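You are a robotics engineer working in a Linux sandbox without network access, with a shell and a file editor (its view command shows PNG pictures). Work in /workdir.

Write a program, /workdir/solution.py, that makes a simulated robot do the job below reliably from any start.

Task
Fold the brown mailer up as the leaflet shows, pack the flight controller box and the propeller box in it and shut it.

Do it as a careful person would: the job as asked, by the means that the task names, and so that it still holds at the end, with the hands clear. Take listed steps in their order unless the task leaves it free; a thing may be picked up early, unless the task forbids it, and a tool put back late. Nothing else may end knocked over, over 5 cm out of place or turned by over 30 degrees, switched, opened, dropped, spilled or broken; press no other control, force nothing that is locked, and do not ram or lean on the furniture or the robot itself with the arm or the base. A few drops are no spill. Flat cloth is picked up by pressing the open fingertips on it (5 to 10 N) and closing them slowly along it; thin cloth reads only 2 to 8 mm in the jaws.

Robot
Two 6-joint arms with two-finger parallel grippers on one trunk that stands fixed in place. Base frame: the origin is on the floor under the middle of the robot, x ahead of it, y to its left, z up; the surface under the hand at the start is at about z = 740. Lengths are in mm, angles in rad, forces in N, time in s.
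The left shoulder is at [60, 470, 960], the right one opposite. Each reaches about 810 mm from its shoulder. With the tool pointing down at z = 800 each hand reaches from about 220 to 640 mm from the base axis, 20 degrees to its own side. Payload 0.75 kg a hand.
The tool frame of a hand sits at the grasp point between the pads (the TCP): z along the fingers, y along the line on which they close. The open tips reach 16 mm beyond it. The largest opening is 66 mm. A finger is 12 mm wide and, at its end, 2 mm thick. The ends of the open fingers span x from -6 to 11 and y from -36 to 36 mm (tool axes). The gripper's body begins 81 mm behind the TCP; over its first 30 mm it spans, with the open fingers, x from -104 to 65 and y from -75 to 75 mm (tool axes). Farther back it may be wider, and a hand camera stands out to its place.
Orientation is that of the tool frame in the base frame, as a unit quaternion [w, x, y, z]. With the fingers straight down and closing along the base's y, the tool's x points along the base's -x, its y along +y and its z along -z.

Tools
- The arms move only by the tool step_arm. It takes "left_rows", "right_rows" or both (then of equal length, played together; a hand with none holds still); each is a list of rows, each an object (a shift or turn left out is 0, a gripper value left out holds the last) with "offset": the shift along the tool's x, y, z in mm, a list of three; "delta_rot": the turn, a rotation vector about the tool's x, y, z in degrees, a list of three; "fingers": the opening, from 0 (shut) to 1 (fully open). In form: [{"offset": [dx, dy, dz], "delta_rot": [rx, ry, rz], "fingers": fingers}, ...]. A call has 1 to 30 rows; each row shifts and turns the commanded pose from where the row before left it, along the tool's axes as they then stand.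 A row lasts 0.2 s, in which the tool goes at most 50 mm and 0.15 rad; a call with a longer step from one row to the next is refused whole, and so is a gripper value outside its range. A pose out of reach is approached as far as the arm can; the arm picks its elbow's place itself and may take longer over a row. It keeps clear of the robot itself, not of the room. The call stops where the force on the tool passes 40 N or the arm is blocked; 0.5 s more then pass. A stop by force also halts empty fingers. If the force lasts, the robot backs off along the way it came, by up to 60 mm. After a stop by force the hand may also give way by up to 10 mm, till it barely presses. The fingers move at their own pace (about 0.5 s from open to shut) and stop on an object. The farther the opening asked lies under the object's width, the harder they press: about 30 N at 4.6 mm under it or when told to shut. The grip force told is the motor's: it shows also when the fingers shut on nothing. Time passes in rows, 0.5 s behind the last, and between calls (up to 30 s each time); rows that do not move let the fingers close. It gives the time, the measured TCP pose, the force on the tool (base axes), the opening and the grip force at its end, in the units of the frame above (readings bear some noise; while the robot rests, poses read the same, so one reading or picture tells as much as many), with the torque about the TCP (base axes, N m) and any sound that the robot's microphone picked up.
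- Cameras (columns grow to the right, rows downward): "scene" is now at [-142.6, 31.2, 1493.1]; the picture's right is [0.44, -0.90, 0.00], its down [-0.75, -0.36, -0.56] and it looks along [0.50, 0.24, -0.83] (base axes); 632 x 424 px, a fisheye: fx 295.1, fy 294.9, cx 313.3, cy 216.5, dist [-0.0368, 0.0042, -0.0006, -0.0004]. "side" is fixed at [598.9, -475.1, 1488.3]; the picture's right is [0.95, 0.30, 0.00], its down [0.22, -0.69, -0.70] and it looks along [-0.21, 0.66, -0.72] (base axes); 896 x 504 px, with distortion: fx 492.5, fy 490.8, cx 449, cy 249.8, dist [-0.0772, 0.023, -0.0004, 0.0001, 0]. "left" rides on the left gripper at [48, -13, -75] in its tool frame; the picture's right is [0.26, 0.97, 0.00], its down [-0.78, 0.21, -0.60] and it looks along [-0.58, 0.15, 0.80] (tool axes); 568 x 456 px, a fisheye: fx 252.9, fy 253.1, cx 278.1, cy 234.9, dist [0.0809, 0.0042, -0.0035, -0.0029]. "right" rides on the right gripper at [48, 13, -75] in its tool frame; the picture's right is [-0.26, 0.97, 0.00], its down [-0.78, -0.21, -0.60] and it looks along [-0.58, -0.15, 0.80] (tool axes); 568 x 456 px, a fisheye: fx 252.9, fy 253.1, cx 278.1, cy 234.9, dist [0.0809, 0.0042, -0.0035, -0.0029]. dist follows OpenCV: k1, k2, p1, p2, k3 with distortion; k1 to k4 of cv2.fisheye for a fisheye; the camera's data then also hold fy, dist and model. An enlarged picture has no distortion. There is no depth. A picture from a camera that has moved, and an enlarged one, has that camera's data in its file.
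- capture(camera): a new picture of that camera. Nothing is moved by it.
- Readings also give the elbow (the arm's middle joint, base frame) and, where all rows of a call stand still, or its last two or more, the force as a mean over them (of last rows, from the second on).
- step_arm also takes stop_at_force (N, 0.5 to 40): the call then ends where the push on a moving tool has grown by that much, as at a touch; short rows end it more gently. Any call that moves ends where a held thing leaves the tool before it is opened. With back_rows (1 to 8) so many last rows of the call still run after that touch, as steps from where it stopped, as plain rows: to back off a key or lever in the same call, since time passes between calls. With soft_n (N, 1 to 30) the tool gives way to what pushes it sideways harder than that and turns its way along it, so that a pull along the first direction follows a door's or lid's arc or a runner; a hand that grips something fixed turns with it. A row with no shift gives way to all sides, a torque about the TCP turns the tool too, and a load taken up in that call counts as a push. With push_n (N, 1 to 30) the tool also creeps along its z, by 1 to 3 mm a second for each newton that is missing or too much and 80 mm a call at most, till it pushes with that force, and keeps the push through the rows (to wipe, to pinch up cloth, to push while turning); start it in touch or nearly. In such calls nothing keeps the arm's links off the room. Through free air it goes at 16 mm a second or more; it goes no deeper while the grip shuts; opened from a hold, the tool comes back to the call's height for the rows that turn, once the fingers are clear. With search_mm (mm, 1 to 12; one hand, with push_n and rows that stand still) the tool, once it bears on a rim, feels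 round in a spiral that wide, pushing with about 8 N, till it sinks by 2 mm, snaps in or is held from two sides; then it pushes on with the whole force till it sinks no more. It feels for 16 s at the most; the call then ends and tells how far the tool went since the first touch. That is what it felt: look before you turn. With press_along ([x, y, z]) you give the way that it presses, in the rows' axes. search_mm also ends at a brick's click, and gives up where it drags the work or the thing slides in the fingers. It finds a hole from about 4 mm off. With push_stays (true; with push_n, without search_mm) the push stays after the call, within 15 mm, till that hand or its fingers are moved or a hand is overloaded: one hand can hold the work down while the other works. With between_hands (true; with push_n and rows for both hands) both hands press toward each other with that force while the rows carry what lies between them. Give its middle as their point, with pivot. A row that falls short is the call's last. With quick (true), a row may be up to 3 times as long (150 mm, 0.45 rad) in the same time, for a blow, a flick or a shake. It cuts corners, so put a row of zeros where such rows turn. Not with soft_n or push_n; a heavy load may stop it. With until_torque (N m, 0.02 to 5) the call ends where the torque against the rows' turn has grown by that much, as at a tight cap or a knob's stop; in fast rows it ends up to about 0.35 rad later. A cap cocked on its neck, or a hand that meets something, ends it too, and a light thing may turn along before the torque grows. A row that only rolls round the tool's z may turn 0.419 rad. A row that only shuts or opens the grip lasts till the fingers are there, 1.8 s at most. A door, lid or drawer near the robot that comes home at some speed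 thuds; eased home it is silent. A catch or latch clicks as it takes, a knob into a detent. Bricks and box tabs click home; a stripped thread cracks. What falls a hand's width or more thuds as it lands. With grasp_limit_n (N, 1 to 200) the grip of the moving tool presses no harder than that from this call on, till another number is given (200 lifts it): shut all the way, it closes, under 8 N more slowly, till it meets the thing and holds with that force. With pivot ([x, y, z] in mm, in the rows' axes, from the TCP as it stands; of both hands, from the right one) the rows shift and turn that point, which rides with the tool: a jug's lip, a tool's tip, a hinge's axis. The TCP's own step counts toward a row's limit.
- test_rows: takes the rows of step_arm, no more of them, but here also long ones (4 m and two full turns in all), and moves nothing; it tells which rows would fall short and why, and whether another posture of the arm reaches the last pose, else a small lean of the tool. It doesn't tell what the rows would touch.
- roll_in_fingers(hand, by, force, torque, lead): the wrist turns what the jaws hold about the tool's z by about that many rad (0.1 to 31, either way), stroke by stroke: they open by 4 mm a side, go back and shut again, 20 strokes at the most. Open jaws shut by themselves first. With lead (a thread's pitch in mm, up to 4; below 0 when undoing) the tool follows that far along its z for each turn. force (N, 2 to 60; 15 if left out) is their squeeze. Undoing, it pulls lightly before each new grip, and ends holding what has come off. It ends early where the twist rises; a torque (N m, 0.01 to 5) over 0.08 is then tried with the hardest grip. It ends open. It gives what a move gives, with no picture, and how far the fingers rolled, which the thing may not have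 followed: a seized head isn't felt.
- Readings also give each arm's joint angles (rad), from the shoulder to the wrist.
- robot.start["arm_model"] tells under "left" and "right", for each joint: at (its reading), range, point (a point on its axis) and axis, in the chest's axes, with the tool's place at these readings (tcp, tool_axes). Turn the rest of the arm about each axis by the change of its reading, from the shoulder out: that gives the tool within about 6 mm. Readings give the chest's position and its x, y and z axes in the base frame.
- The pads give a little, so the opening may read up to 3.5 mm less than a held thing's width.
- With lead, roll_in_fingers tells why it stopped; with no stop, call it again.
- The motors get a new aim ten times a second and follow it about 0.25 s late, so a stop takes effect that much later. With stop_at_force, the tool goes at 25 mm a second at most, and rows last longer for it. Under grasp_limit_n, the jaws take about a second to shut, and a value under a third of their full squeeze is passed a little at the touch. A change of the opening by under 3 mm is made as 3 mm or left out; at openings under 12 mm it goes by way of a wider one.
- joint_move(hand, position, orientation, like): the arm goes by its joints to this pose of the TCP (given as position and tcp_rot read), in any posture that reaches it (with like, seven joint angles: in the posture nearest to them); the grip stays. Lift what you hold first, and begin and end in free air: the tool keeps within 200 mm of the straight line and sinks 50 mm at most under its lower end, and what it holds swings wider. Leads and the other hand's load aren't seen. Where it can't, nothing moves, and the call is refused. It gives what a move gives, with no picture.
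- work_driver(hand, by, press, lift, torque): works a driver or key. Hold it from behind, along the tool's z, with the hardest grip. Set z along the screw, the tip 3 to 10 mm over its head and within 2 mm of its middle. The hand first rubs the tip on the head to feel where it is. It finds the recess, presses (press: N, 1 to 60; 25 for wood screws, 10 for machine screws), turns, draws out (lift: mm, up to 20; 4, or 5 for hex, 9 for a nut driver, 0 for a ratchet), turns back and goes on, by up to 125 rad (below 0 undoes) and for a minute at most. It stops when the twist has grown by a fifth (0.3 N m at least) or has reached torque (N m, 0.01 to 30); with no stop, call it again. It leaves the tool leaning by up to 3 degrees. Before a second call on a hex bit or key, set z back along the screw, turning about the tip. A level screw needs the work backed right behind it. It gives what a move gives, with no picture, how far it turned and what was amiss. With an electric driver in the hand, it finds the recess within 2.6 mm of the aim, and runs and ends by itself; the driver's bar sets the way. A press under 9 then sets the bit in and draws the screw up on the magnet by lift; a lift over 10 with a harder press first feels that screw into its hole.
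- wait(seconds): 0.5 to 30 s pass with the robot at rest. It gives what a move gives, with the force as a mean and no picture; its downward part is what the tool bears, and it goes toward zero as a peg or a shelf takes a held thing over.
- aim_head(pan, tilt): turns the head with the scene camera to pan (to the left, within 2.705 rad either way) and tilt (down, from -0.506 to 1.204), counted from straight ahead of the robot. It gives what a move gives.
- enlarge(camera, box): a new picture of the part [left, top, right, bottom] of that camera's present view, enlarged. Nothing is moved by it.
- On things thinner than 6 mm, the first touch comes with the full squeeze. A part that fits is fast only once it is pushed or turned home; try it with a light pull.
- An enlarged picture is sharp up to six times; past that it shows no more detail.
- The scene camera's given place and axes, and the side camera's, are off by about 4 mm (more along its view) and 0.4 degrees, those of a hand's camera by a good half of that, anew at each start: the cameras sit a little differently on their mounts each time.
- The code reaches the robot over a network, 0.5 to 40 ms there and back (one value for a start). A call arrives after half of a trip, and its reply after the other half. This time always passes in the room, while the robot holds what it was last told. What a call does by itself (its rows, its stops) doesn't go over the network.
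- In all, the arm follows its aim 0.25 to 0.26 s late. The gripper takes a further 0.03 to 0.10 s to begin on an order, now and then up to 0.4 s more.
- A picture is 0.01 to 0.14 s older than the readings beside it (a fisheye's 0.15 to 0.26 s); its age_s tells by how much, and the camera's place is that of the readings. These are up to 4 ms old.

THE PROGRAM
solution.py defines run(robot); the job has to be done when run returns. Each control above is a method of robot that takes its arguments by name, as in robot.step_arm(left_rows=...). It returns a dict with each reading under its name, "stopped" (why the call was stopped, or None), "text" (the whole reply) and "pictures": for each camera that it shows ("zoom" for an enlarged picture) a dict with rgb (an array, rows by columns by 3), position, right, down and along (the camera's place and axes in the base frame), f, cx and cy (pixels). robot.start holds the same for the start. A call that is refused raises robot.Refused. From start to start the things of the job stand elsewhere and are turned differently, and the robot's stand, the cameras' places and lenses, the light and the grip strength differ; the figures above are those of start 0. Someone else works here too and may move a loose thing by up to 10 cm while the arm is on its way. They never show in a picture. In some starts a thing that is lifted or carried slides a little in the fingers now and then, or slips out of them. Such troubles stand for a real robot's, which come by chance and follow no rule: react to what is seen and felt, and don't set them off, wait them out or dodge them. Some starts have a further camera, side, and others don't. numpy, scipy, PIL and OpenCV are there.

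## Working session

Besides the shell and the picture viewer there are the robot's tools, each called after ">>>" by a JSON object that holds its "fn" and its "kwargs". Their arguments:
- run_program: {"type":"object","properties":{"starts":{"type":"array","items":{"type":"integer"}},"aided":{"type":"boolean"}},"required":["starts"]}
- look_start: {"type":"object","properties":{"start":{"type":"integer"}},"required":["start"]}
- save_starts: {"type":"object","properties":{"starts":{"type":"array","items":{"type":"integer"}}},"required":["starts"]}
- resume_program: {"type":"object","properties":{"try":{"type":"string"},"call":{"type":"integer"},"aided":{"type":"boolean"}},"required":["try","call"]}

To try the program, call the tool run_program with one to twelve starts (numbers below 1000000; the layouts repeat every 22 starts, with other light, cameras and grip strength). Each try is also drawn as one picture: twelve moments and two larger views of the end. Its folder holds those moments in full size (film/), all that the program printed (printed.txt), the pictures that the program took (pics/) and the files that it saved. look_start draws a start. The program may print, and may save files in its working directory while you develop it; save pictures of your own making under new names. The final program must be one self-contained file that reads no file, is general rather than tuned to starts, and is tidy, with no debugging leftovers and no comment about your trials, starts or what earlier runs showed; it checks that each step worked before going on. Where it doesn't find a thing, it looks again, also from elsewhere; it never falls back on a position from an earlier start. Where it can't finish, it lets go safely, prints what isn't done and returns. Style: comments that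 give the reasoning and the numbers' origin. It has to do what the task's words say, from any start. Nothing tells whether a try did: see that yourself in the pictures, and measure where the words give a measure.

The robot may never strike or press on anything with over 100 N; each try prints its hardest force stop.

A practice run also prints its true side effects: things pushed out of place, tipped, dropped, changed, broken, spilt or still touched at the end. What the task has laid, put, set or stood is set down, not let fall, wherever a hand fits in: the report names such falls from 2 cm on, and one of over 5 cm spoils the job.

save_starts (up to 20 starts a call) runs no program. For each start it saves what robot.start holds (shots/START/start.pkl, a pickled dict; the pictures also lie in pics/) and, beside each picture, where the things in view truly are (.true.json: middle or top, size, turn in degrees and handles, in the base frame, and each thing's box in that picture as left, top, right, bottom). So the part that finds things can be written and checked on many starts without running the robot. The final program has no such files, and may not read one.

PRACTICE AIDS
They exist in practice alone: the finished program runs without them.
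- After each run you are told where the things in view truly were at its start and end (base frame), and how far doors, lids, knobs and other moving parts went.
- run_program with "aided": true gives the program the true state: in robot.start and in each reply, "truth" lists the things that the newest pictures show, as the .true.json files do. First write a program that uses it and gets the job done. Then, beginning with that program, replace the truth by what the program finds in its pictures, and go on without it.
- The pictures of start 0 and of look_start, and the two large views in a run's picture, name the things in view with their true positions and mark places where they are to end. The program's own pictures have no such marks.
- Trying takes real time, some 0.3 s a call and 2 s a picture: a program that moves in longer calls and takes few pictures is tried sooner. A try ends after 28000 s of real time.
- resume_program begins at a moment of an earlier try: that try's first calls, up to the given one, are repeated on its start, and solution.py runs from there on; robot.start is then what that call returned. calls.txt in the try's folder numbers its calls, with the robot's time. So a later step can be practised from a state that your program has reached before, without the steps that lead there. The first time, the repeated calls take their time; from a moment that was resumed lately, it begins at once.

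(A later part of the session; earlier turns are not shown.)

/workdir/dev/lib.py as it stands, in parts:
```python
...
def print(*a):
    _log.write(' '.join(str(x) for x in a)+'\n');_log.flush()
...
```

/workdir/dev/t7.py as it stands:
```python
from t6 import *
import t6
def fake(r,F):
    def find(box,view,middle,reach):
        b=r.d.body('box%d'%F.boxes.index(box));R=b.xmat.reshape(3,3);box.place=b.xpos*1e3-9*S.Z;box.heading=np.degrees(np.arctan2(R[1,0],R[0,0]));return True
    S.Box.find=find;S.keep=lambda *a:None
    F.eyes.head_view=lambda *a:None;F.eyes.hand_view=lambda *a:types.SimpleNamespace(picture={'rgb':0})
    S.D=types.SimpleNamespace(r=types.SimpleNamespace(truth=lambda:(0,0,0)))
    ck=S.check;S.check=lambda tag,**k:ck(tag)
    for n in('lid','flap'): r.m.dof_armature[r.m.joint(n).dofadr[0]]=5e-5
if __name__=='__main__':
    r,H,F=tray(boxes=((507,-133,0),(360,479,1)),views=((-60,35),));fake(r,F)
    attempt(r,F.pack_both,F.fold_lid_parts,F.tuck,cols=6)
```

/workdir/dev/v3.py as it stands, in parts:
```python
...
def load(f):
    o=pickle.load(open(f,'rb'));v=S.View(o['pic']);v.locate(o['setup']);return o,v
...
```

```bash
cd /workdir; cat dev/ts.py dev/t10.py dev/x2.py; sed -n 1,200p dev/sim.py
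```

```text
"""helpers for stand-in runs"""
import types,time,sys,glob;sys.path.insert(0,'/workdir/dev')
import numpy as np;np.set_printoptions(precision=1,suppress=True)
S=types.ModuleType('S')
for fn in sorted(glob.glob('/workdir/src/[a-y]_*.py')): exec(compile(open(fn).read(),fn,'exec'),S.__dict__)
from sim import Sim
S.ab=lambda n:''.join(w[0] for w in n.split()).upper() if ' ' in n else n
class Eyes:
    def __init__(s,r): s.r=r;s.look()
    def look(s,*a,**k): s.mailer=s.r.mailer();return s.mailer
    hand_view=head_view=lambda *a:None
    look_at_blank=look
def setup(views=((-60,35),),quiet=False,**kw):
    r=Sim(S,**kw);H=S.Hands(r);F=[c for c in S.__dict__.values() if isinstance(c,type) and issubclass(c,S.Worker)][-1](H,Eyes(r))
    def check(tag):
        r.report(tag)
        for v in views: r.view=v;r.snap(tag)
    S.check=check;S.trace=(lambda *a:None) if quiet else (lambda *a:print('   ',*a))
    return r,H,F
def attempt(r,*steps,cols=4):
    t=time.time()
    try:
        for s in steps: s()
    except Exception as e:
        import traceback;traceback.print_exc(limit=-3);S.check('ERR')
    r.save(cols=cols);print('real',round(time.time()-t,1),'calls',r.ncall)
from t8 import *
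from t6 import tray
import sys
if sys.argv[1]=='a':
    r,H,F=tray(boxes=((567,-125,0),(400,505,56)),quiet=True);fake(r,F)
    S.trace=lambda *a:print('  ',*a) if a[0] in('--','SNAG','in tray') else None
    attempt(r,F.pack_both,F.fold_lid_parts,F.shut,cols=7)
elif sys.argv[1]=='b':
    a={'back':88,'front':88,'lid':-18,'left wing':18}
    for sd in('left','right'):
        for e in('front','back'): a[f'{sd} {e} ear']=90
    r,H,F=setup(pose=(372,84,-90),angles=a,quiet=True);fake(r,F)
    S.trace=lambda *a:print('  ',*a) if a[0] in('--','SNAG','in tray') else None
    F.go_away(*F.arms);F.eyes.look()
    attempt(r,F.roll_sides,cols=7)
else:
    r,H,F=tray(pose=(400,110,-75),boxes=((567,-125,0),(400,505,56)),quiet=True,fixed=False);fake(r,F)
    S.trace=lambda *a:print('  ',*a) if a[0] in('--','SNAG','align') else None
    attempt(r,F.align,cols=7)
import pickle,glob,re,numpy as np
np.set_printoptions(precision=1,suppress=True,linewidth=200)
o=pickle.load(open(glob.glob('/workdir/runs/049*/body.pkl')[0],'rb'))
D=[]
for arm,st,p,R,t in o:
    if "row 2 (row 2: the arm would meet" in t: x=140+float(re.search(r'short by ([\d.]+)',t)[1]);D.append((arm,st,p,R,x,1))
    elif 'every' in t: D.append((arm,st,p,R,140,0))
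R=np.array([d[3] for d in D]);X=np.array([d[4] for d in D]);hit=np.array([d[5] for d in D])>0;P=np.array([d[2] for d in D])
from scipy.optimize import least_squares
def pred(v):
    v=v.reshape(-1,4);pts=v[:,:3];return (v[:,3][None]-np.einsum('nj,kj->nk',R[:,0,:],pts)),P[:,2,None]+np.einsum('nj,kj->nk',R[:,2,:],pts)
def res(v):
    a,z=pred(v);r=a.max(1)-X
    return np.where(hit,r,np.maximum(r,0))[low]
low=(P[:,2]<810)
v0=np.array([[0,0,-216,212],[-100,0,-135,190],[0,60,-100,185],[0,-60,-100,185],[55,0,-100,185],[0,0,-10,180]],float).ravel()
s=least_squares(res,v0,loss='soft_l1',f_scale=3);print(s.x.reshape(-1,4));r=res(s.x);print(len(r),np.percentile(r,[2,10,25,50,75,90,98]))
a,z=pred(s.x);k=a.argmax(1);r=a.max(1)-X
print(np.bincount(k[hit&low]))
for i in np.argsort(z[np.arange(len(k)),k]):
    if (hit[i] and abs(r[i])>6) or (not hit[i] and r[i]>6): print(D[i][0][0],np.array(D[i][1]),P[i].round(),'hit',hit[i],'x',X[i],'part',k[i],'z',z[i,k[i]].round(),'err',r[i].round())
"""Local MuJoCo stand-in for the robot and the blank, to plan motions and clearances."""
import sys,numpy as np,mujoco,cv2
from scipy.spatial.transform import Rotation as Rot
from scipy.spatial import ConvexHull
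def f(v,k=1e-3): return ' '.join('%.6g'%(x*k) for x in np.ravel(v))
class Sim:
    class Refused(Exception): pass
    def __init__(s,S,pose=(375,90,-90),angles=None,rest=None,kc=1.0,mu=1.0,mut=.45,seed=0,zero_err=0,neg=-90,boxes=None,hands=None,fixed=True):
        s.S=S;s.rng=np.random.default_rng(seed);A=np.array;assets=[];s.neg=neg
        def hull(name,pts,cls,extra=''):
            assets.append(f'<mesh name="{name}" vertex="{f(pts)}"/>');return f'<geom name="{name}" type="mesh" mesh="{name}" class="{cls}" {extra}/>'
        def box(name,lo,hi,cls):
            lo,hi=A(lo,float),A(hi,float);return f'<geom name="{name}" type="box" pos="{f((lo+hi)/2)}" size="{f(abs(hi-lo)/2)}" class="{cls}"/>'
        s.len={}
        def panel(n):
            p=S.PANELS[n];o=p.outline.copy()
            if n.endswith('inner'): o[:,0]=np.clip(o[:,0],-224,224)
            if n=='base': j='' if fixed else '<freejoint name="free"/>'
            else:
                out=np.cross(S.Z,p.axis)[:2];d=(o-p.pivot[:2])@out;L=np.ptp(o[abs(d)<.1]@p.axis[:2]);s.len[n]=L
                k=kc*1.5e-3*57.3*L/180
                j=f'<joint name="{n}" pos="{f(p.pivot)}" axis="{f(p.axis,1)}" stiffness="{k}" damping="{k*.03}" armature="2e-6" range="{neg} {172 if n[-3:]!="top" else 120}" solreflimit="0.004 1" solimplimit=".99 .999 .001"/>'
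            lo,hi=o.min(0),o.max(0)
            if n in('base','front','back','lid') or n.endswith(('outer','top')): g=box('c '+n,[*lo,0],[*hi,2.8],'card')
            else: g=hull('c '+n,[(x,y,z) for x,y in o for z in(0,2.8)],'card')
            return j+g+''.join(f'<body name="{c}">{panel(c)}</body>' for c in S.PANELS if S.PANELS[c].parent==n)
        arms='';act=''
        for h,sg in(('left',-1),('right',1)):
            fing=''
            for k,t in enumerate((-1,1)):
                pts=[(x,t*y,z) for z,xs,ys in((0,(-6,5),(0,2)),(-4,(-6.5,5.5),(0,2.6)),(-58,(-28,21),(6,27)),(-69,(-32,24),(7.5,28)),(-92,(-24,14),(7.5,28))) for x in xs for y in ys]
                fing+=f'<body gravcomp="1"><joint name="{h}f{k}" type="slide" axis="0 {t} 0" range="-.002 .033" armature=".3" damping="60"/>{hull(f"{h} finger{k}",pts,"finger")}</body>'
                act+=f'<position name="{h}f{k}" joint="{h}f{k}" kp="13000" forcerange="-30 30"/>'
            K=S.STIFFNESS;fr=K*A([4.5,12,8,2,1.7,3.8])/1000;arm=[.1,.3,.15,.03,.03,.005];dm=[9,35,16,3,6,.6]
            J=lambda i,ax:f'<joint name="{h}{i}" axis="{ax}" armature="{arm[i]}" damping="{dm[i]}" frictionloss="{fr[i]}" solreffriction="0.004 1" solimpfriction=".999 .9999 .001"/>'
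            for i in range(6): act+=f'<position name="{h}{i}" joint="{h}{i}" kp="{K[i]}"/>'
            arms+=f'''<body gravcomp="1" pos="{f([60,-470*sg,960])}">{J(0,f"0 0 {sg}")}{J(1,"0 1 0")}<geom name="{h} upper" type="capsule" fromto="0 0 0 0 0 .3" size=".028" class="arm"/>
<body gravcomp="1" pos=".06 0 .3">{J(2,"0 1 0")}{J(3,f"0 0 {sg}")}<geom name="{h} forearm" type="capsule" fromto="0 0 0 0 0 .3" size=".03" class="arm"/>
<body gravcomp="1" pos="0 0 .3">{J(4,"0 1 0")}{J(5,f"0 0 {sg}")}<geom name="{h} wrist" type="capsule" fromto="0 0 0 0 0 .05" size=".03" class="arm"/>
<body name="{h}" gravcomp="1" pos="0 0 .216">{box(h+" rail",[-24,-76,-115],[14,76,-90],"arm")}{box(h+" motor",[-42,-30,-150],[20,30,-115],"arm")}{box(h+" d405",[-118,-21,-156],[-63,21,-112],"arm")}{box(h+" mount",[-70,-12,-150],[-40,12,-130],"arm")}
{box(h+" fisheye",[36,13*sg-14,-112],[65,13*sg+14,-85],"arm")}{fing}</body></body></body></body>'''
        bx=''
        for i,(size,(x,y,a)) in enumerate(zip(((68,52,18),(92,40,18)),boxes or((520,-150,0),(450,480,0)))):
            bx+=f'<body name="box{i}" pos="{f([x,y,749.05])}" euler="0 0 {a}"><freejoint/><geom name="c box{i}" type="box" size="{f(A(size)/2)}" class="card" rgba=".2 {.4+.4*i} {.9-.6*i} 1" density="600"/></body>'
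        xml=f'''<mujoco><option timestep="0.002" cone="elliptic" impratio="10" integrator="implicitfast" tolerance="1e-7" iterations="40"><flag multiccd="enable"/></option>
<default><geom solref="0.004 1" solimp=".99 .999 .0005" friction="{mut}"/><default class="card"><geom density="160" rgba=".8 .62 .38 1"/></default>
<default class="arm"><geom density="500" rgba=".35 .35 .4 1"/></default><default class="finger"><geom density="500" friction="{mu}" rgba=".2 .3 .6 1"/></default><default class="room"><geom rgba=".6 .6 .6 1"/></default></default>
<worldbody>{box("table",[228-60*0,-900,700],[900,700,740],"room")}{box("plate",[-200,-420,780],[170,420,833],"room")}{box("packs",[236,-360,740],[392,-215,758],"room")}
<body name="base" pos="{f([pose[0],pose[1],740.02])}" euler="0 0 {pose[2]}">{panel("base")}</body>{arms}{bx}</worldbody><asset>{"".join(assets)}</asset><actuator>{act}</actuator>
<equality>{"".join(f'<joint joint1="{h}f0" joint2="{h}f1" solref="0.004 1" solimp=".99 .999 .001"/>' for h in("left","right"))}</equality>
<contact>{"".join(f'<exclude body1="{h} outer" body2="{h} inner"/>' for h in("left","right"))}</contact></mujoco>'''
        s.m=m=mujoco.MjModel.from_xml_string(xml);s.d=d=mujoco.MjData(m)
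        s.gn=[m.geom(i).name for i in range(m.ngeom)]
        for i,n in enumerate(s.gn):
            if n.startswith('left '): m.geom_contype[i]=2;m.geom_conaffinity[i]=1|4
            elif n.startswith('right '): m.geom_contype[i]=4;m.geom_conaffinity[i]=1|2
            g=m.geom_bodyid==b;m.body_contype[b]=np.bitwise_or.reduce(m.geom_contype[g]);m.body_conaffinity[b]=np.bitwise_or.reduce(m.geom_conaffinity[g])
        s.ci=A([m.joint(n).qposadr[0] for n in S.CREASES]);s.rest=A([(rest or angles or {}).get(n,0.) for n in S.CREASES],float)
        d.qpos[s.ci]=np.radians([(angles or {}).get(n,0) for n in S.CREASES])
        s.top=np.where(s.rest>1,np.maximum(s.rest/.58,s.rest/.62+16),0);s.cj=A([m.joint(n).id for n in S.CREASES]);s.cd=m.jnt_dofadr[s.cj];s.My=A([s.len[n] for n in S.CREASES])*.95e-3*kc
        s.arm={};s.cmd={};s.qi={};s.ai={};s.zero={};s.fing={};s.aim={}
        for h,p in(('left',(380,350,1000)),('right',(300,-60,980))):
            a=S.Arm.__new__(S.Arm);a.name=h;a.side=1 if h=='right' else -1;a.shoulder=A([60,-470*a.side,960.]);s.arm[h]=a
            s.cmd[h]=(A(p,float),np.diag([-1.,1,-1]));q=a.solve(*s.cmd[h]);s.qi[h]=[m.joint(f'{h}{i}').qposadr[0] for i in range(6)];s.ai[h]=[m.actuator(f'{h}{i}').id for i in range(6)]
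            s.zero[h]=s.rng.normal(size=6)*A([1.5,1.5,2,4,4,6])/1000*zero_err;d.qpos[s.qi[h]]=q;s.aim[h]=q;s.setq(h,q);s.fing[h]=33.
            for k in(0,1): d.joint(f'{h}f{k}').qpos=.033;d.actuator(f'{h}f{k}').ctrl=.033
        s.fgoal=dict(s.fing);s.hits={};s.near={};s.frames=[];s.film=0;s.view=(-60,35);s.latched=set();s.ncall=0;s.peak=0
        s.body=[i for i,n in enumerate(s.gn) if n.startswith(('left ','right ')) and 'finger' not in n and 'upper' not in n]
        s.run(.6);s.start=s.read()
    def setq(s,h,q): s.d.ctrl[s.ai[h]]=q+s.zero[h]+s.S.SAG*s.arm[h].chain(q)[3]/1000
    def ang(s): return dict(zip(s.S.CREASES,np.degrees(s.d.qpos[s.ci])))
    def mailer(s):
        b=s.d.body('base');R=b.xmat.reshape(3,3);M=s.S.Mailer(b.xpos[0]*1e3,b.xpos[1]*1e3,np.degrees(np.arctan2(R[1,0],R[0,0])),s.ang());M.tilt=np.degrees(np.arccos(min(1,R[2,2])));return M
    def tick(s):
        m,d=s.m,s.d;a=np.degrees(d.qpos[s.ci])
        s.rest=np.maximum(s.rest,np.minimum(.52*a,.62*(a-16)));s.rest+=np.maximum(0,np.minimum(.61*a,.7*(a-16))-s.rest)*.02/5
        s.top=np.maximum(s.top,abs(a));back=np.maximum(8,s.top-np.maximum(0,np.minimum(.52*s.top,.62*(s.top-16))))
        s.rest=np.minimum(s.rest,a+back);m.qpos_spring[s.ci]=np.radians(s.rest);k=s.My/np.radians(back);m.jnt_stiffness[s.cj]=k;m.dof_damping[s.cd]=k*.03
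        A=s.ang()
        for h in s.fing:
            s.fing[h]+=np.clip(s.fgoal[h]-s.fing[h],-1.3,1.3)
            for k in(0,1): d.actuator(f'{h}f{k}').ctrl=s.fing[h]/1000
            if h not in s.latched and A[h+' top']+A[h+' inner']>174 and abs(A[h+' outer']-90)<6:
                s.latched.add(h);s.heard='heard: click, click';print('   [click',h,']')
                for n in('outer','top','inner'): m.jnt_range[m.joint(f'{h} {n}').id]=np.radians([89.5,90.5])
        mujoco.mj_step(m,d,10)
        for i in range(d.ncon):
            c=d.contact[i];n1,n2=s.gn[c.geom1],s.gn[c.geom2]
            for x,y in((n1,n2),(n2,n1)):
                if x.startswith(('left ','right ')):
                    F=np.zeros(6);mujoco.mj_contactForce(m,d,i,F);k=(x.replace('finger0','f').replace('finger1','f'),y);s.hits[k]=max(s.hits.get(k,0),F[0]);break
        s.n=getattr(s,'n',0)+1
        if s.n%15==0:
            for i in s.body:
                for j in np.nonzero(np.linalg.norm(d.geom_xpos-d.geom_xpos[i],axis=1)-m.geom_rbound-m.geom_rbound[i]<.012)[0]:
                    if s.gn[j][:5]!=s.gn[i][:5]:
                        e=mujoco.mj_geomDistance(m,d,i,j,.012,None)*1e3
                        if e<11.9: k=(s.gn[i],s.gn[j]);s.near[k]=min(s.near.get(k,99),e)
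        if s.film and s.n%int(s.film*50)==0: s.snap()
    def run(s,T):
        for _ in range(int(round(T/.02))): s.tick()
    def force(s,h):
        q=s.d.qpos[s.qi[h]];J=s.arm[h].chain(q)[2].copy();J[:3]/=1000;tau=s.d.actuator_force[s.ai[h]]
        return -np.linalg.solve(J@J.T+1e-5*np.eye(6),J@tau)[:3]
    def read(s,stopped=None):
        r={'stopped':stopped,'text':s.__dict__.pop('heard',''),'time_s':s.d.time,'pictures':{}}
        for h,a in s.arm.items():
            q=s.d.qpos[s.qi[h]]-s.zero[h];P,R=a.chain(q)[:2];x=Rot.from_matrix(R).as_quat()
            r.update({h+'_position':(P-16*R[:,2]).round(1).tolist(),h+'_tcp_rot':x[[3,0,1,2]].round(3).tolist(),h+'_joint angles':np.insert(q,2,0).round(3).tolist(),h+'_contact_force':s.force(h).round(1).tolist(),
              h+'_finger_gap':round(2e3*s.d.joint(h+'f0').qpos[0],1),h+'_finger_force':0})
        return r
    def step_arm(s,left_rows=None,right_rows=None,**kw):
        s.push=kw.get("push_n")
        s.ncall+=1;rows={h:r for h,r in(('left',left_rows),('right',right_rows)) if r};n=len(next(iter(rows.values())));assert n<=30
        for k in range(n):
            q0=dict(s.aim)
            for h,rr in rows.items():
                r=rr[k];o=np.array(r.get('offset',[0,0,0]));w=np.radians(r.get('delta_rot',[0,0,0]))
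                if np.linalg.norm(o)>50 or np.linalg.norm(w)>.15: raise s.Refused(f'{h} row {k} {r}')
                P,R=s.cmd[h];R1=R@Rot.from_rotvec(w).as_matrix();s.cmd[h]=(P-16*R[:,2]+R@o+16*R1[:,2],R1);q=s.arm[h].solve(s.cmd[h][0]-[0,0,15 if s.push else 0],R1)
                if q is None or q[1]>1.2217 or abs(q[5])>3.054 or q[4]>2.199: print('   [out of reach]',h,q);q=s.aim[h] if q is None else q
                if np.abs(q-s.aim[h]).max()>.5: print('   [joint jump]',h,q-s.aim[h])
                s.aim[h]=q
                if 'fingers' in r: s.fgoal[h]=33*r['fingers'] if r['fingers']>0 else -1.
            for i in range(1,11):
                for h in rows: s.setq(h,q0[h]+(s.aim[h]-q0[h])*i/10)
                s.tick()
            for h in rows:
                F=np.linalg.norm(s.force(h));
                if max([v for k_,v in s.hits.items() if k_[0].startswith(h)]+[0])>25: s.peak=max(s.peak,F)
        s.run(.5);return s.read()
    def wait(s,seconds): s.ncall+=1;s.run(seconds);return s.read()
    def aim_head(s,**k): s.ncall+=1;return s.read()
    def report(s,tag=''):
        M=s.mailer();ab=lambda n:''.join(w[0] for w in n.split()).upper() if ' ' in n else n
        print(f'[{tag}] t{s.d.time:.0f} M({M.origin[0]:.0f},{M.origin[1]:.0f},{M.heading:.0f}) tilt{M.tilt:.0f}',' '.join(f'{ab(n)}={a:.0f}/{r:.0f}' for (n,a),r in zip(M.angles.items(),s.rest) if abs(a)>2 or r>2))
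        if s.hits: print('      hits',', '.join(f'{a}~{b.replace("c ","")} {v:.1f}' for (a,b),v in s.hits.items() if v>.02))
        if s.near: print('      NEAR',', '.join(f'{a}~{b.replace("c ","")} {v:.0f}' for (a,b),v in s.near.items()))
        s.hits={};s.near={}
    def snap(s,tag='',W=300,H=240,half=210):
        m,d=s.m,s.d;az,el=np.radians(s.view);M=s.mailer();az+=np.radians(-90);c=(M.origin+[0,0,80])/1e3
        v=np.array([np.cos(az)*np.cos(el),np.sin(az)*np.cos(el),np.sin(el)]);eye=c+v*1.5;r=np.cross([0,0,1],v);r/=np.linalg.norm(r);u=np.cross(v,r)
        x,y=np.meshgrid(np.linspace(-1,1,W),np.linspace(1,-1,H)*H/W);D=-v+(x[...,None]*r+y[...,None]*u)*half/1500;D/=np.linalg.norm(D,axis=2,keepdims=True)
        gid=np.zeros(W*H,np.int32);dist=np.zeros(W*H);nrm=np.zeros(W*H*3);m.geom_group[[i for i,n in enumerate(s.gn) if n.endswith(('plate','upper','forearm'))]]=1
        mujoco.mj_multiRay(m,d,eye,D.ravel(),np.array([1,0,0,0,0,0],np.uint8),1,-1,gid,dist,nrm,W*H,10)
        sh=.45+.55*np.abs(nrm.reshape(-1,3)@np.array([.3,.45,.84]));im=np.where(gid[:,None]>=0,m.geom_rgba[gid,2::-1]*sh[:,None],1).reshape(H,W,3)*255
        g=gid.reshape(H,W);e=(g!=np.roll(g,1,0))|(g!=np.roll(g,1,1));im[e]*=.5;im=im.astype(np.uint8).copy()
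        cv2.putText(im,f'{d.time:.1f} {tag}',(4,14),0,.45,(0,0,255),1);s.frames.append(im)
    def save(s,path='/workdir/view/s.png',cols=4):
        F=s.frames
        if not F: return
        F=F+[F[0]*0]*(-len(F)%cols);cv2.imwrite(path,np.vstack([np.hstack(F[i:i+cols]) for i in range(0,len(F),cols)]))
```

```bash
cd /workdir; for s in 5 7 13 16 0; do echo "--- $s"; sed -n '1,/stage make_room/p' runs/048_start$s/log.txt | grep -v '^carry\|^pick\|^down\|^box' | cut -c1-210; done
```

```text
--- 5
calibrate 0.81 [361.4 214.8 740. ] -66.88 [ -6.5  -7.   11.6  15.5 -13.7  14. ] [ 10.    1.7   1.1 -26.6 -12.8   0.3]
== stage survey call 32 t51 real 69
-- flight controller box False 0
look 0.81 [361.2 214.7] -66.89  
      true M[362.0, 214.0] -67.0 
-- flight controller box False 1
look 0.79 [361.3 214.6] -66.91  
      true M[362.0, 214.0] -67.0 
align [  10.7 -130.6    0. ] -23.09
SNAG the right hand cannot reach [ 334. -115.  750.]
  STOP call 60 stopped in row 3 (right hand): the force on the tool passed its limit at 40 N (the readings are from after the stop); the commanded pose is now the measured one
look 0.77 [363.8 158.3] -78.54  
      true M[364.0, 158.0] -79.0 
align [  8.2 -74.3   0. ] -11.46
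look 0.83 [366.  104.2] -83.51  
      true M[366.0, 103.0] -84.0 
align [  6.  -20.2   0. ] -6.49
look 0.82 [365.9  91. ] -85.41  
      true M[366.0, 90.0] -86.0 
align [ 6.1 -7.   0. ] -4.59
look 0.77 [368.3  88.7] -86.59  
      true M[368.0, 88.0] -87.0 
align [ 3.7 -4.7  0. ] -3.41
look 0.81 [371.6  81. ] -87.49  
      true M[371.0, 80.0] -88.0 
align [0.4 3.  0. ] -2.51
look 0.82 [374.9  85.9] -89.08  
      true M[375.0, 85.0] -89.0 
align [-2.9 -1.9  0. ] -0.92
-- propeller box False 0
look 0.79 [374.8  85.9] -89.09  
      true M[375.0, 85.0] -89.0 
-- propeller box False 1
-- flight controller box False 0
== stage make_room call 135 t238 real 324
--- 7
calibrate 0.81 [337.9 160.1 740. ] -92.3 [ -9.8  -3.8   8.   -4.5   5.5 -24.2] [-16.2  -4.5   2.3  79.  -11.2 -94.4]
== stage survey call 32 t51 real 68
-- flight controller box False 0
look 0.75 [337.7 159.9] -92.31  
      true M[339.0, 153.0] -92.0 
-- flight controller box False 1
look 0.79 [337.5 159.9] -92.31  
      true M[339.0, 153.0] -92.0 
align [ 34.5 -75.9   0. ] 2.31
look 0.83 [372.1  94.7] -87.97  
      true M[374.0, 88.0] -88.0 
align [ -0.1 -10.7   0. ] -2.03
look 0.8 [373.9  89.8] -88.66  
      true M[376.0, 83.0] -89.0 
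align [-1.9 -5.8  0. ] -1.34
-- propeller box False 0
look 0.84 [374.1  89.8] -88.67  
      true M[376.0, 83.0] -89.0 
SNAG the propeller box is not in the fingers
[snag] M[376.0, 83.0, 742.0] y-89.0 t0  
-- propeller box False 1
look 0.81 [373.9  89.7] -88.68  
      true M[376.0, 83.0] -89.0 
-- propeller box False 2
-- flight controller box False 0
== stage make_room call 101 t164 real 210
--- 13
calibrate 0.82 [353.  112.2 740. ] -110.92 [ 18.6   6.5  -6.2 -66.5  -3.4   7.9] [ -6.7   4.4 -11.8  35.8  -2.1  32.1]
== stage survey call 32 t52 real 69
-- flight controller box False 0
look 0.86 [352.7 112.1] -110.92  
      true M[352.0, 108.0] -111.0 
-- flight controller box False 1
look 0.85 [352.8 112.2] -110.94  
      true M[352.0, 108.0] -111.0 
align [ 19.2 -28.2   0. ] 20.94
look 0.81 [368.7  83.2] -90.74  
      true M[367.0, 79.0] -90.0 
align [3.3 0.8 0. ] 0.74
-- propeller box False 0
look 0.85 [368.7  83.2] -90.74  
      true M[367.0, 79.0] -90.0 
-- propeller box False 1
-- flight controller box False 0
== stage make_room call 79 t134 real 180
--- 16
calibrate 0.85 [372.2  77.2 740. ] -61.04 [ 19.3   0.8   2.6 -35.5 -19.9 -39.4] [ 12.3   8.8 -11.3 -47.8  20.8 -14.2]
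== stage survey call 32 t52 real 71
-- flight controller box False 0
look 0.84 [372.1  77.1] -61.04  
      true M[372.0, 79.0] -61.0 
-- flight controller box False 1
look 0.85 [372.  77.] -61.03  
      true M[372.0, 79.0] -61.0 
align [-0.  7.  0.] -28.97
SNAG the right hand cannot reach [308. -56. 750.]
look 0.82 [388.7  93.8] -77.71  
      true M[388.0, 96.0] -77.0 
align [-16.7  -9.8   0. ] -12.29
look 0.81 [373.3  91.4] -86.54  
      true M[372.0, 93.0] -86.0 
align [-1.3 -7.4  0. ] -3.46
look 0.8 [374.2  90.5] -87.3  
      true M[373.0, 92.0] -87.0 
align [-2.2 -6.5  0. ] -2.7
look 0.82 [376.5  88.6] -87.55  
      true M[375.0, 91.0] -87.0 
align [-4.5 -4.6  0. ] -2.45
-- propeller box False 0
look 0.83 [376.3  88.6] -87.55  
      true M[375.0, 91.0] -87.0 
SNAG the propeller box is not in the fingers
[snag] M[375.0, 91.0, 742.0] y-87.0 t0  
-- propeller box False 1
look 0.83 [376.4  88.6] -87.54  
      true M[375.0, 91.0] -87.0 
-- propeller box False 2
-- flight controller box False 0
== stage make_room call 125 t227 real 289
--- 0
calibrate 0.82 [331.3  67.1 740. ] -87.35 [  8.7   5.9  -7.9 -19.2  -2.8 -46.1] [-12.2  -2.3   9.4  25.7 -19.3 -53. ]
== stage survey call 32 t50 real 67
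-- flight controller box False 0
look 0.73 [331.2  66.9] -87.36  
      true M[330.0, 68.0] -88.0 
-- flight controller box False 1
look 0.79 [330.9  67. ] -87.37  
      true M[330.0, 68.0] -88.0 
align [41.1 17.   0. ] -2.63
look 0.76 [367.7  81.1] -89.82  
      true M[366.0, 83.0] -90.0 
align [4.3 2.9 0. ] -0.18
-- propeller box False 0
look 0.83 [367.9  81. ] -89.84  
      true M[366.0, 83.0] -90.0 
-- propeller box False 1
-- flight controller box False 0
== stage make_room call 80 t139 real 173
```

```bash
cd /workdir; cat > dev/lays.py <<'E'
import json,glob
for s in range(22):
    t=json.load(open(glob.glob(f'/workdir/shots/{s}/**/*scene*.true.json',recursive=True)[0]))
    t=t['things'] if isinstance(t,dict) else t
    o=[]
    for x in t:
        n=x['name']
        if n=='brown mailer' or 'leaflet' in n or n.endswith(' box') or 'pack' in n:
            c=x.get('centre') or x.get('top'); o.append(f"{n[:7]} {c[0]:.0f},{c[1]:.0f} {x.get('yaw',0):.0f}")
    print(s,' | '.join(o))
E
python3 dev/lays.py; python3 - <<'E'
import json,glob
t=json.load(open(glob.glob(f'/workdir/shots/1/**/*scene*.true.json',recursive=True)[0]))
t=t['things'] if isinstance(t,dict) else t
for x in t:
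    if 'brown mailer ' not in x['name']: print(x)
E
```

```text
0 brown m 330,68 -88 | flight  538,-115 69 | propell 361,431 -167
1 brown m 406,91 -28 | flight  396,-130 136 | propell 310,434 49
2 brown m 376,186 -94 | flight  406,-139 172 | propell 543,394 -69
3 brown m 392,135 -87 | flight  451,-175 -166 | propell 396,494 2
4 brown m 362,172 -64 | flight  419,-143 70 | propell 406,508 -49
5 brown m 362,214 -67 | flight  316,-116 43 | propell 320,500 -87 | small b 298,-193 -88
6 brown m 368,106 -114 | flight  422,-150 59 | propell 417,437 -55 | small b 248,-243 -88 | small w 328,-243 -86
7 brown m 339,153 -92 | flight  507,-133 0 | propell 360,479 1
8 brown m 355,134 -79 | flight  349,-163 75 | propell 530,399 -17
9 brown m 384,177 -46 | flight  392,-68 -66 | propell 307,442 31 | small b 298,-243 -88
10 brown m 332,104 -94 | flight  411,-163 106 | propell 289,433 -72 | small b 298,-243 -88
11 brown m 361,127 -120 | flight  368,-125 122 | propell 300,499 129 | small b 298,-243 -88 | small w 378,-243 -86
12 brown m 391,174 -132 | flight  316,-163 -32 | propell 366,424 163 | small b 298,-243 -88
13 brown m 352,108 -111 | flight  400,-145 100 | propell 335,379 -175
14 brown m 329,149 -62 | flight  305,-109 17 | propell 367,506 -17 | small b 248,-193 -88 | small w 328,-193 -86
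15 brown m 373,161 -71 | flight  300,-116 -42 | propell 361,454 -14 | small b 298,-193 -88
16 brown m 372,79 -61 | flight  295,-166 -104 | propell 341,465 19
17 brown m 360,110 -112 | flight  398,-146 117 | propell 283,364 -66
18 brown m 399,131 -45 | flight  331,-158 -141 | propell 350,441 -125
19 brown m 328,109 -121 | flight  388,-170 -22 | propell 324,376 -22
20 brown m 407,248 -168 | flight  350,-111 -147 | propell 356,465 -125 | small b 248,-243 -88
21 brown m 344,130 -83 | flight  377,-171 -123 | propell 488,363 87 | small w 328,-243 -86 | small b 248,-243 -88
{'name': 'brown mailer', 'centre': [406.0, 91.0, 741.0], 'size': [186.0, 113.0, 3.0], 'yaw': -28.0, 'tilt': 0, 'foot_top_z': [740.0, 743.0], 'box': [335, 115, 404, 169]}
{'name': 'flight controller box', 'centre': [396.0, -130.0, 749.0], 'size': [68.0, 52.0, 18.0], 'yaw': 136.0, 'tilt': 0, 'foot_top_z': [740.0, 758.0], 'box': [421, 157, 448, 182]}
{'name': 'propeller box', 'centre': [310.0, 434.0, 749.0], 'size': [92.0, 40.0, 18.0], 'yaw': 49.0, 'tilt': 0, 'foot_top_z': [740.0, 758.0], 'box': [247, 111, 270, 139]}
```

```bash
cd /workdir/dev; python3 feas.py lidR-32 lidL-32 tuck-32 tuck-15 back front 2>&1 | cut -c1-170; cat t8.py t6.py | head -80
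```

```text
== lidR-32 69
x355  17/-23   4/-26 -22/-29 | 16/-23   1/-26 -100/-29 | 14/-23  -2/-26 -100/-29 |
x372  12/ -6  -3/ -9 -100/-12 | 11/ -6  -6/ -9 -100/-12 |  9/ -6 -10/ -9 -100/-12 |
x385   8/  7 -10/  4 -100/  1 |  7/  7 -14/  4 -100/  1 |  4/  7 -20/  4 -100/  1 |
     18 Bl hold_tray:29 come:60
     10 r1 fold_wing:71 come_aloft:18
     4 r far fold_wing:71 come_aloft:18
     2 r far fold_flap:47
     2 r far fold_flap:46 come_aloft:18
== lidL-32 42
x355   3/-29  16/-26  26/-23 |  4/-29  16/-26  24/-23 |  5/-29  15/-26  18/-23 |
x372  -4/-12  11/ -9  22/ -6 | -3/-12  11/ -9  21/ -6 | -2/-12  11/ -9  14/ -6 |
x385 -12/  1   6/  4  18/  7 |-11/  1   7/  4  18/  7 | -9/  1   7/  4  11/  7 |
     7 l1 fold_lid_parts_on:89 fold_wing:71 come_aloft:18
     18 Br fold_lid_parts_on:84 hold_tray:29 come:60
== tuck-32 39
x355 -100/-21 -15/-22   7/-26 |-100/-21 -10/-22   9/-26 |-100/-21  -6/-22  11/-26 |
x372 -100/ -4 -100/ -5  -2/ -9 |-100/ -4 -100/ -5   0/ -9 |-100/ -4 -100/ -5   3/ -9 |
x385 -100/  9 -100/  8 -13/  4 |-100/  9 -100/  8  -9/  4 |-100/  9 -100/  8  -5/  4 |
     15 l far tuck:117 come_aloft:18
     18 Bl tuck:123
     9 l1 tuck:117 come_aloft:18
== tuck-15 39
x355   6/-21  19/-22  29/-26 |  6/-21  17/-22  27/-26 |  4/-21  15/-22  25/-26 |
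x372 -100/ -4  14/ -5  27/ -9 | -5/ -4  14/ -5  25/ -9 |  0/ -4  12/ -5  23/ -9 |
x385 -100/  9   6/  8  22/  4 |-100/  9   9/  8  23/  4 |-100/  9  10/  8  21/  4 |
     18 Bl tuck:123
     2 l4 tuck:117 come_aloft:18
     4 l far tuck:117 come_aloft:18
     1 l1 tuck:117 come_aloft:18
== back 82
x355  18/-38  24/-34  21/-31 | 20/-38  20/-34  17/-31 | 18/-38  15/-34  12/-31 |
x372  13/-21  20/-17  17/-14 | 14/-21  16/-17  13/-14 | 14/-21  11/-17   7/-14 |
x385   8/ -8  18/ -4  14/ -1 | 10/ -8  13/ -4   9/ -1 | 11/ -8   8/ -4   3/ -1 |
     27 Br raise_wall:84 step_back:58
     1 r1 raise_wall:83 lift_handle:63 hold:208
== front 93
x355  19/ -2  20/-14   8/-40 | 14/ -2  15/-14  12/-40 |  5/ -2   7/-14   8/-40 |
x372  16/ 15  17/  3  15/-23 |  9/ 15  10/  3  11/-23 | -0/ 15   1/  3   2/-23 |
x385  13/ 28  14/ 16  14/-10 |  6/ 28   7/ 16   8/-10 | -7/ 28  -4/ 16  -3/-10 |
     3 Br raise_wall:94 lift_handle:62 come:60
     3 Bl raise_wall:98 swing:54
     9 Bl raise_wall:102
     6 r1 raise_wall:108 step_back:59 hold:208
# stand-in: parking and packing from all layouts
from t7 import *
import json,sys
def lay(n):
    T={}
    for f in glob.glob(f'/workdir/shots/{n}/pics/*.true.json'):
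        for x in json.load(open(f))['things']: T[x['name']]=x
    return [(*T[k]['centre'][:2],T[k]['yaw']) for k in('brown mailer','flight controller box','propeller box')]
def fake(r,F):
    def find(box,view,middle,reach):
        b=r.d.body('box%d'%list(F.boxes.values()).index(box));R=b.xmat.reshape(3,3);box.place=b.xpos*1e3-9*S.Z;box.heading=np.degrees(np.arctan2(R[1,0],R[0,0]));return True
    S.Box.find=find;S.keep=lambda *a:None
    S.Box.match=lambda box,view,middle,*a:(1,middle,0)
    F.eyes.head_view=lambda *a:None;F.eyes.hand_view=lambda *a:types.SimpleNamespace(picture={'rgb':0})
    S.D=types.SimpleNamespace(r=types.SimpleNamespace(truth=lambda:(0,0,0)),stage=lambda n:None);S.Hands.grip=lambda s,a:10
    ck=S.check;S.check=lambda tag,**k:ck(tag)
    for n in('lid','flap'): r.m.dof_armature[r.m.joint(n).dofadr[0]]=5e-5
if __name__=='__main__':
  for n in map(int,sys.argv[1:]):
    M,a,b=lay(n);print('== layout',n,a,b)
    r,H,F=setup(pose=(M[0]+4,M[1],M[2]),boxes=(a,b),quiet=True);fake(r,F)
    S.trace=lambda *a:print('  ',*a) if a[0] in('pick','SNAG') else None
    for arm in(F.right,F.left):
        try: F.move_box(arm)
        except Exception as e: print('ERR',repr(e))
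    r.report('parked')
from ts import *
import mujoco
a={'back':88,'front':88,'lid':-18,'left wing':18}
for sd in('left','right'):
    a|={f'{sd} outer':90,f'{sd} top':90,f'{sd} inner':90}
    for e in('front','back'): a[f'{sd} {e} ear']=90
def tray(pose=(374,80,-92),a=a,**k):
    r,H,F=setup(pose=pose,angles=a,**k)
    for n in a:
        if n in('lid','flap') or 'wing' in n: continue
        j=r.m.joint(n);r.m.jnt_range[j.id]=np.radians([a[n]-.2,a[n]+.2]);r.d.qpos[j.qposadr[0]]=np.radians(a[n]);r.rest[S.CREASES.index(n)]=a[n]
        if 'ear' in n: g=r.m.geom('c '+n).id;r.m.geom_contype[g]=r.m.geom_conaffinity[g]=0
    F.go_away(*F.arms);F.eyes.look()
    rep=r.report
    def report(tag):
        M=r.mailer();print(f'[{tag}] t{r.d.time:.0f} M({M.origin[0]:.0f},{M.origin[1]:.0f},{M.heading:.0f}) tilt{M.tilt:.0f}',' '.join(f'{S.ab(n)}={M.angles[n]:.0f}' for n in('lid','flap','left wing','right wing')),
          '| hits',', '.join(f'{a}~{b.replace("c ","")} {v:.1f}' for (a,b),v in r.hits.items() if v>.02),'| NEAR',', '.join(f'{a}~{b.replace("c ","")} {v:.0f}' for (a,b),v in r.near.items()));r.hits={};r.near={}
    r.report=report
    return r,H,F
if __name__=='__main__':
    r,H,F=tray()
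    attempt(r,F.fold_lid_parts,F.tuck,cols=5)
```

```bash
cd /workdir; python3 - <<'E'
import json,glob
for s in (5,14,15,20):
    T={}
    for f in glob.glob(f'/workdir/shots/{s}/pics/*.true.json'):
        for x in json.load(open(f))['things']: T[x['name']+str(x.get('centre'))]=x
    print(s)
    for x in T.values():
        if 'brown mailer' not in x['name']: print('  ',x['name'],x.get('centre'),x.get('size'),x.get('yaw'))
E
ls runs/048_start5 | grep -v 'chk\|obs'
```

```text
5
   flight controller box [316.0, -116.0, 749.0] [68.0, 52.0, 18.0] 43.0
   propeller box [320.0, 500.0, 749.0] [92.0, 40.0, 18.0] -87.0
   small blue pack [298.0, -193.0, 749.0] [20.0, 48.0, 18.0] -88.0
14
   flight controller box [305.0, -109.0, 749.0] [68.0, 52.0, 18.0] 17.0
   propeller box [367.0, 506.0, 749.0] [92.0, 40.0, 18.0] -17.0
   small blue pack [248.0, -193.0, 749.0] [20.0, 48.0, 18.0] -88.0
   small white pack [328.0, -193.0, 749.0] [20.0, 48.0, 18.0] -86.0
15
   flight controller box [300.0, -116.0, 749.0] [68.0, 52.0, 18.0] -42.0
   propeller box [361.0, 454.0, 749.0] [92.0, 40.0, 18.0] -14.0
   small blue pack [298.0, -193.0, 749.0] [20.0, 48.0, 18.0] -88.0
20
   flight controller box [350.0, -111.0, 749.0] [68.0, 52.0, 18.0] -147.0
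   propeller box [356.0, 465.0, 749.0] [92.0, 40.0, 18.0] -125.0
   small blue pack [248.0, -243.0, 749.0] [20.0, 48.0, 18.0] -88.0
calls.txt
film
film.png
log.txt
pics
printed.txt
solution.py
st_back.pkl
st_fold_ears.pkl
st_fold_lid_parts.pkl
st_front.pkl
st_make_room.pkl
st_pack_both.pkl
st_raise_walls.pkl
st_roll_left.pkl
st_roll_right.pkl
st_roll_sides.pkl
st_shut.pkl
st_survey.pkl
```

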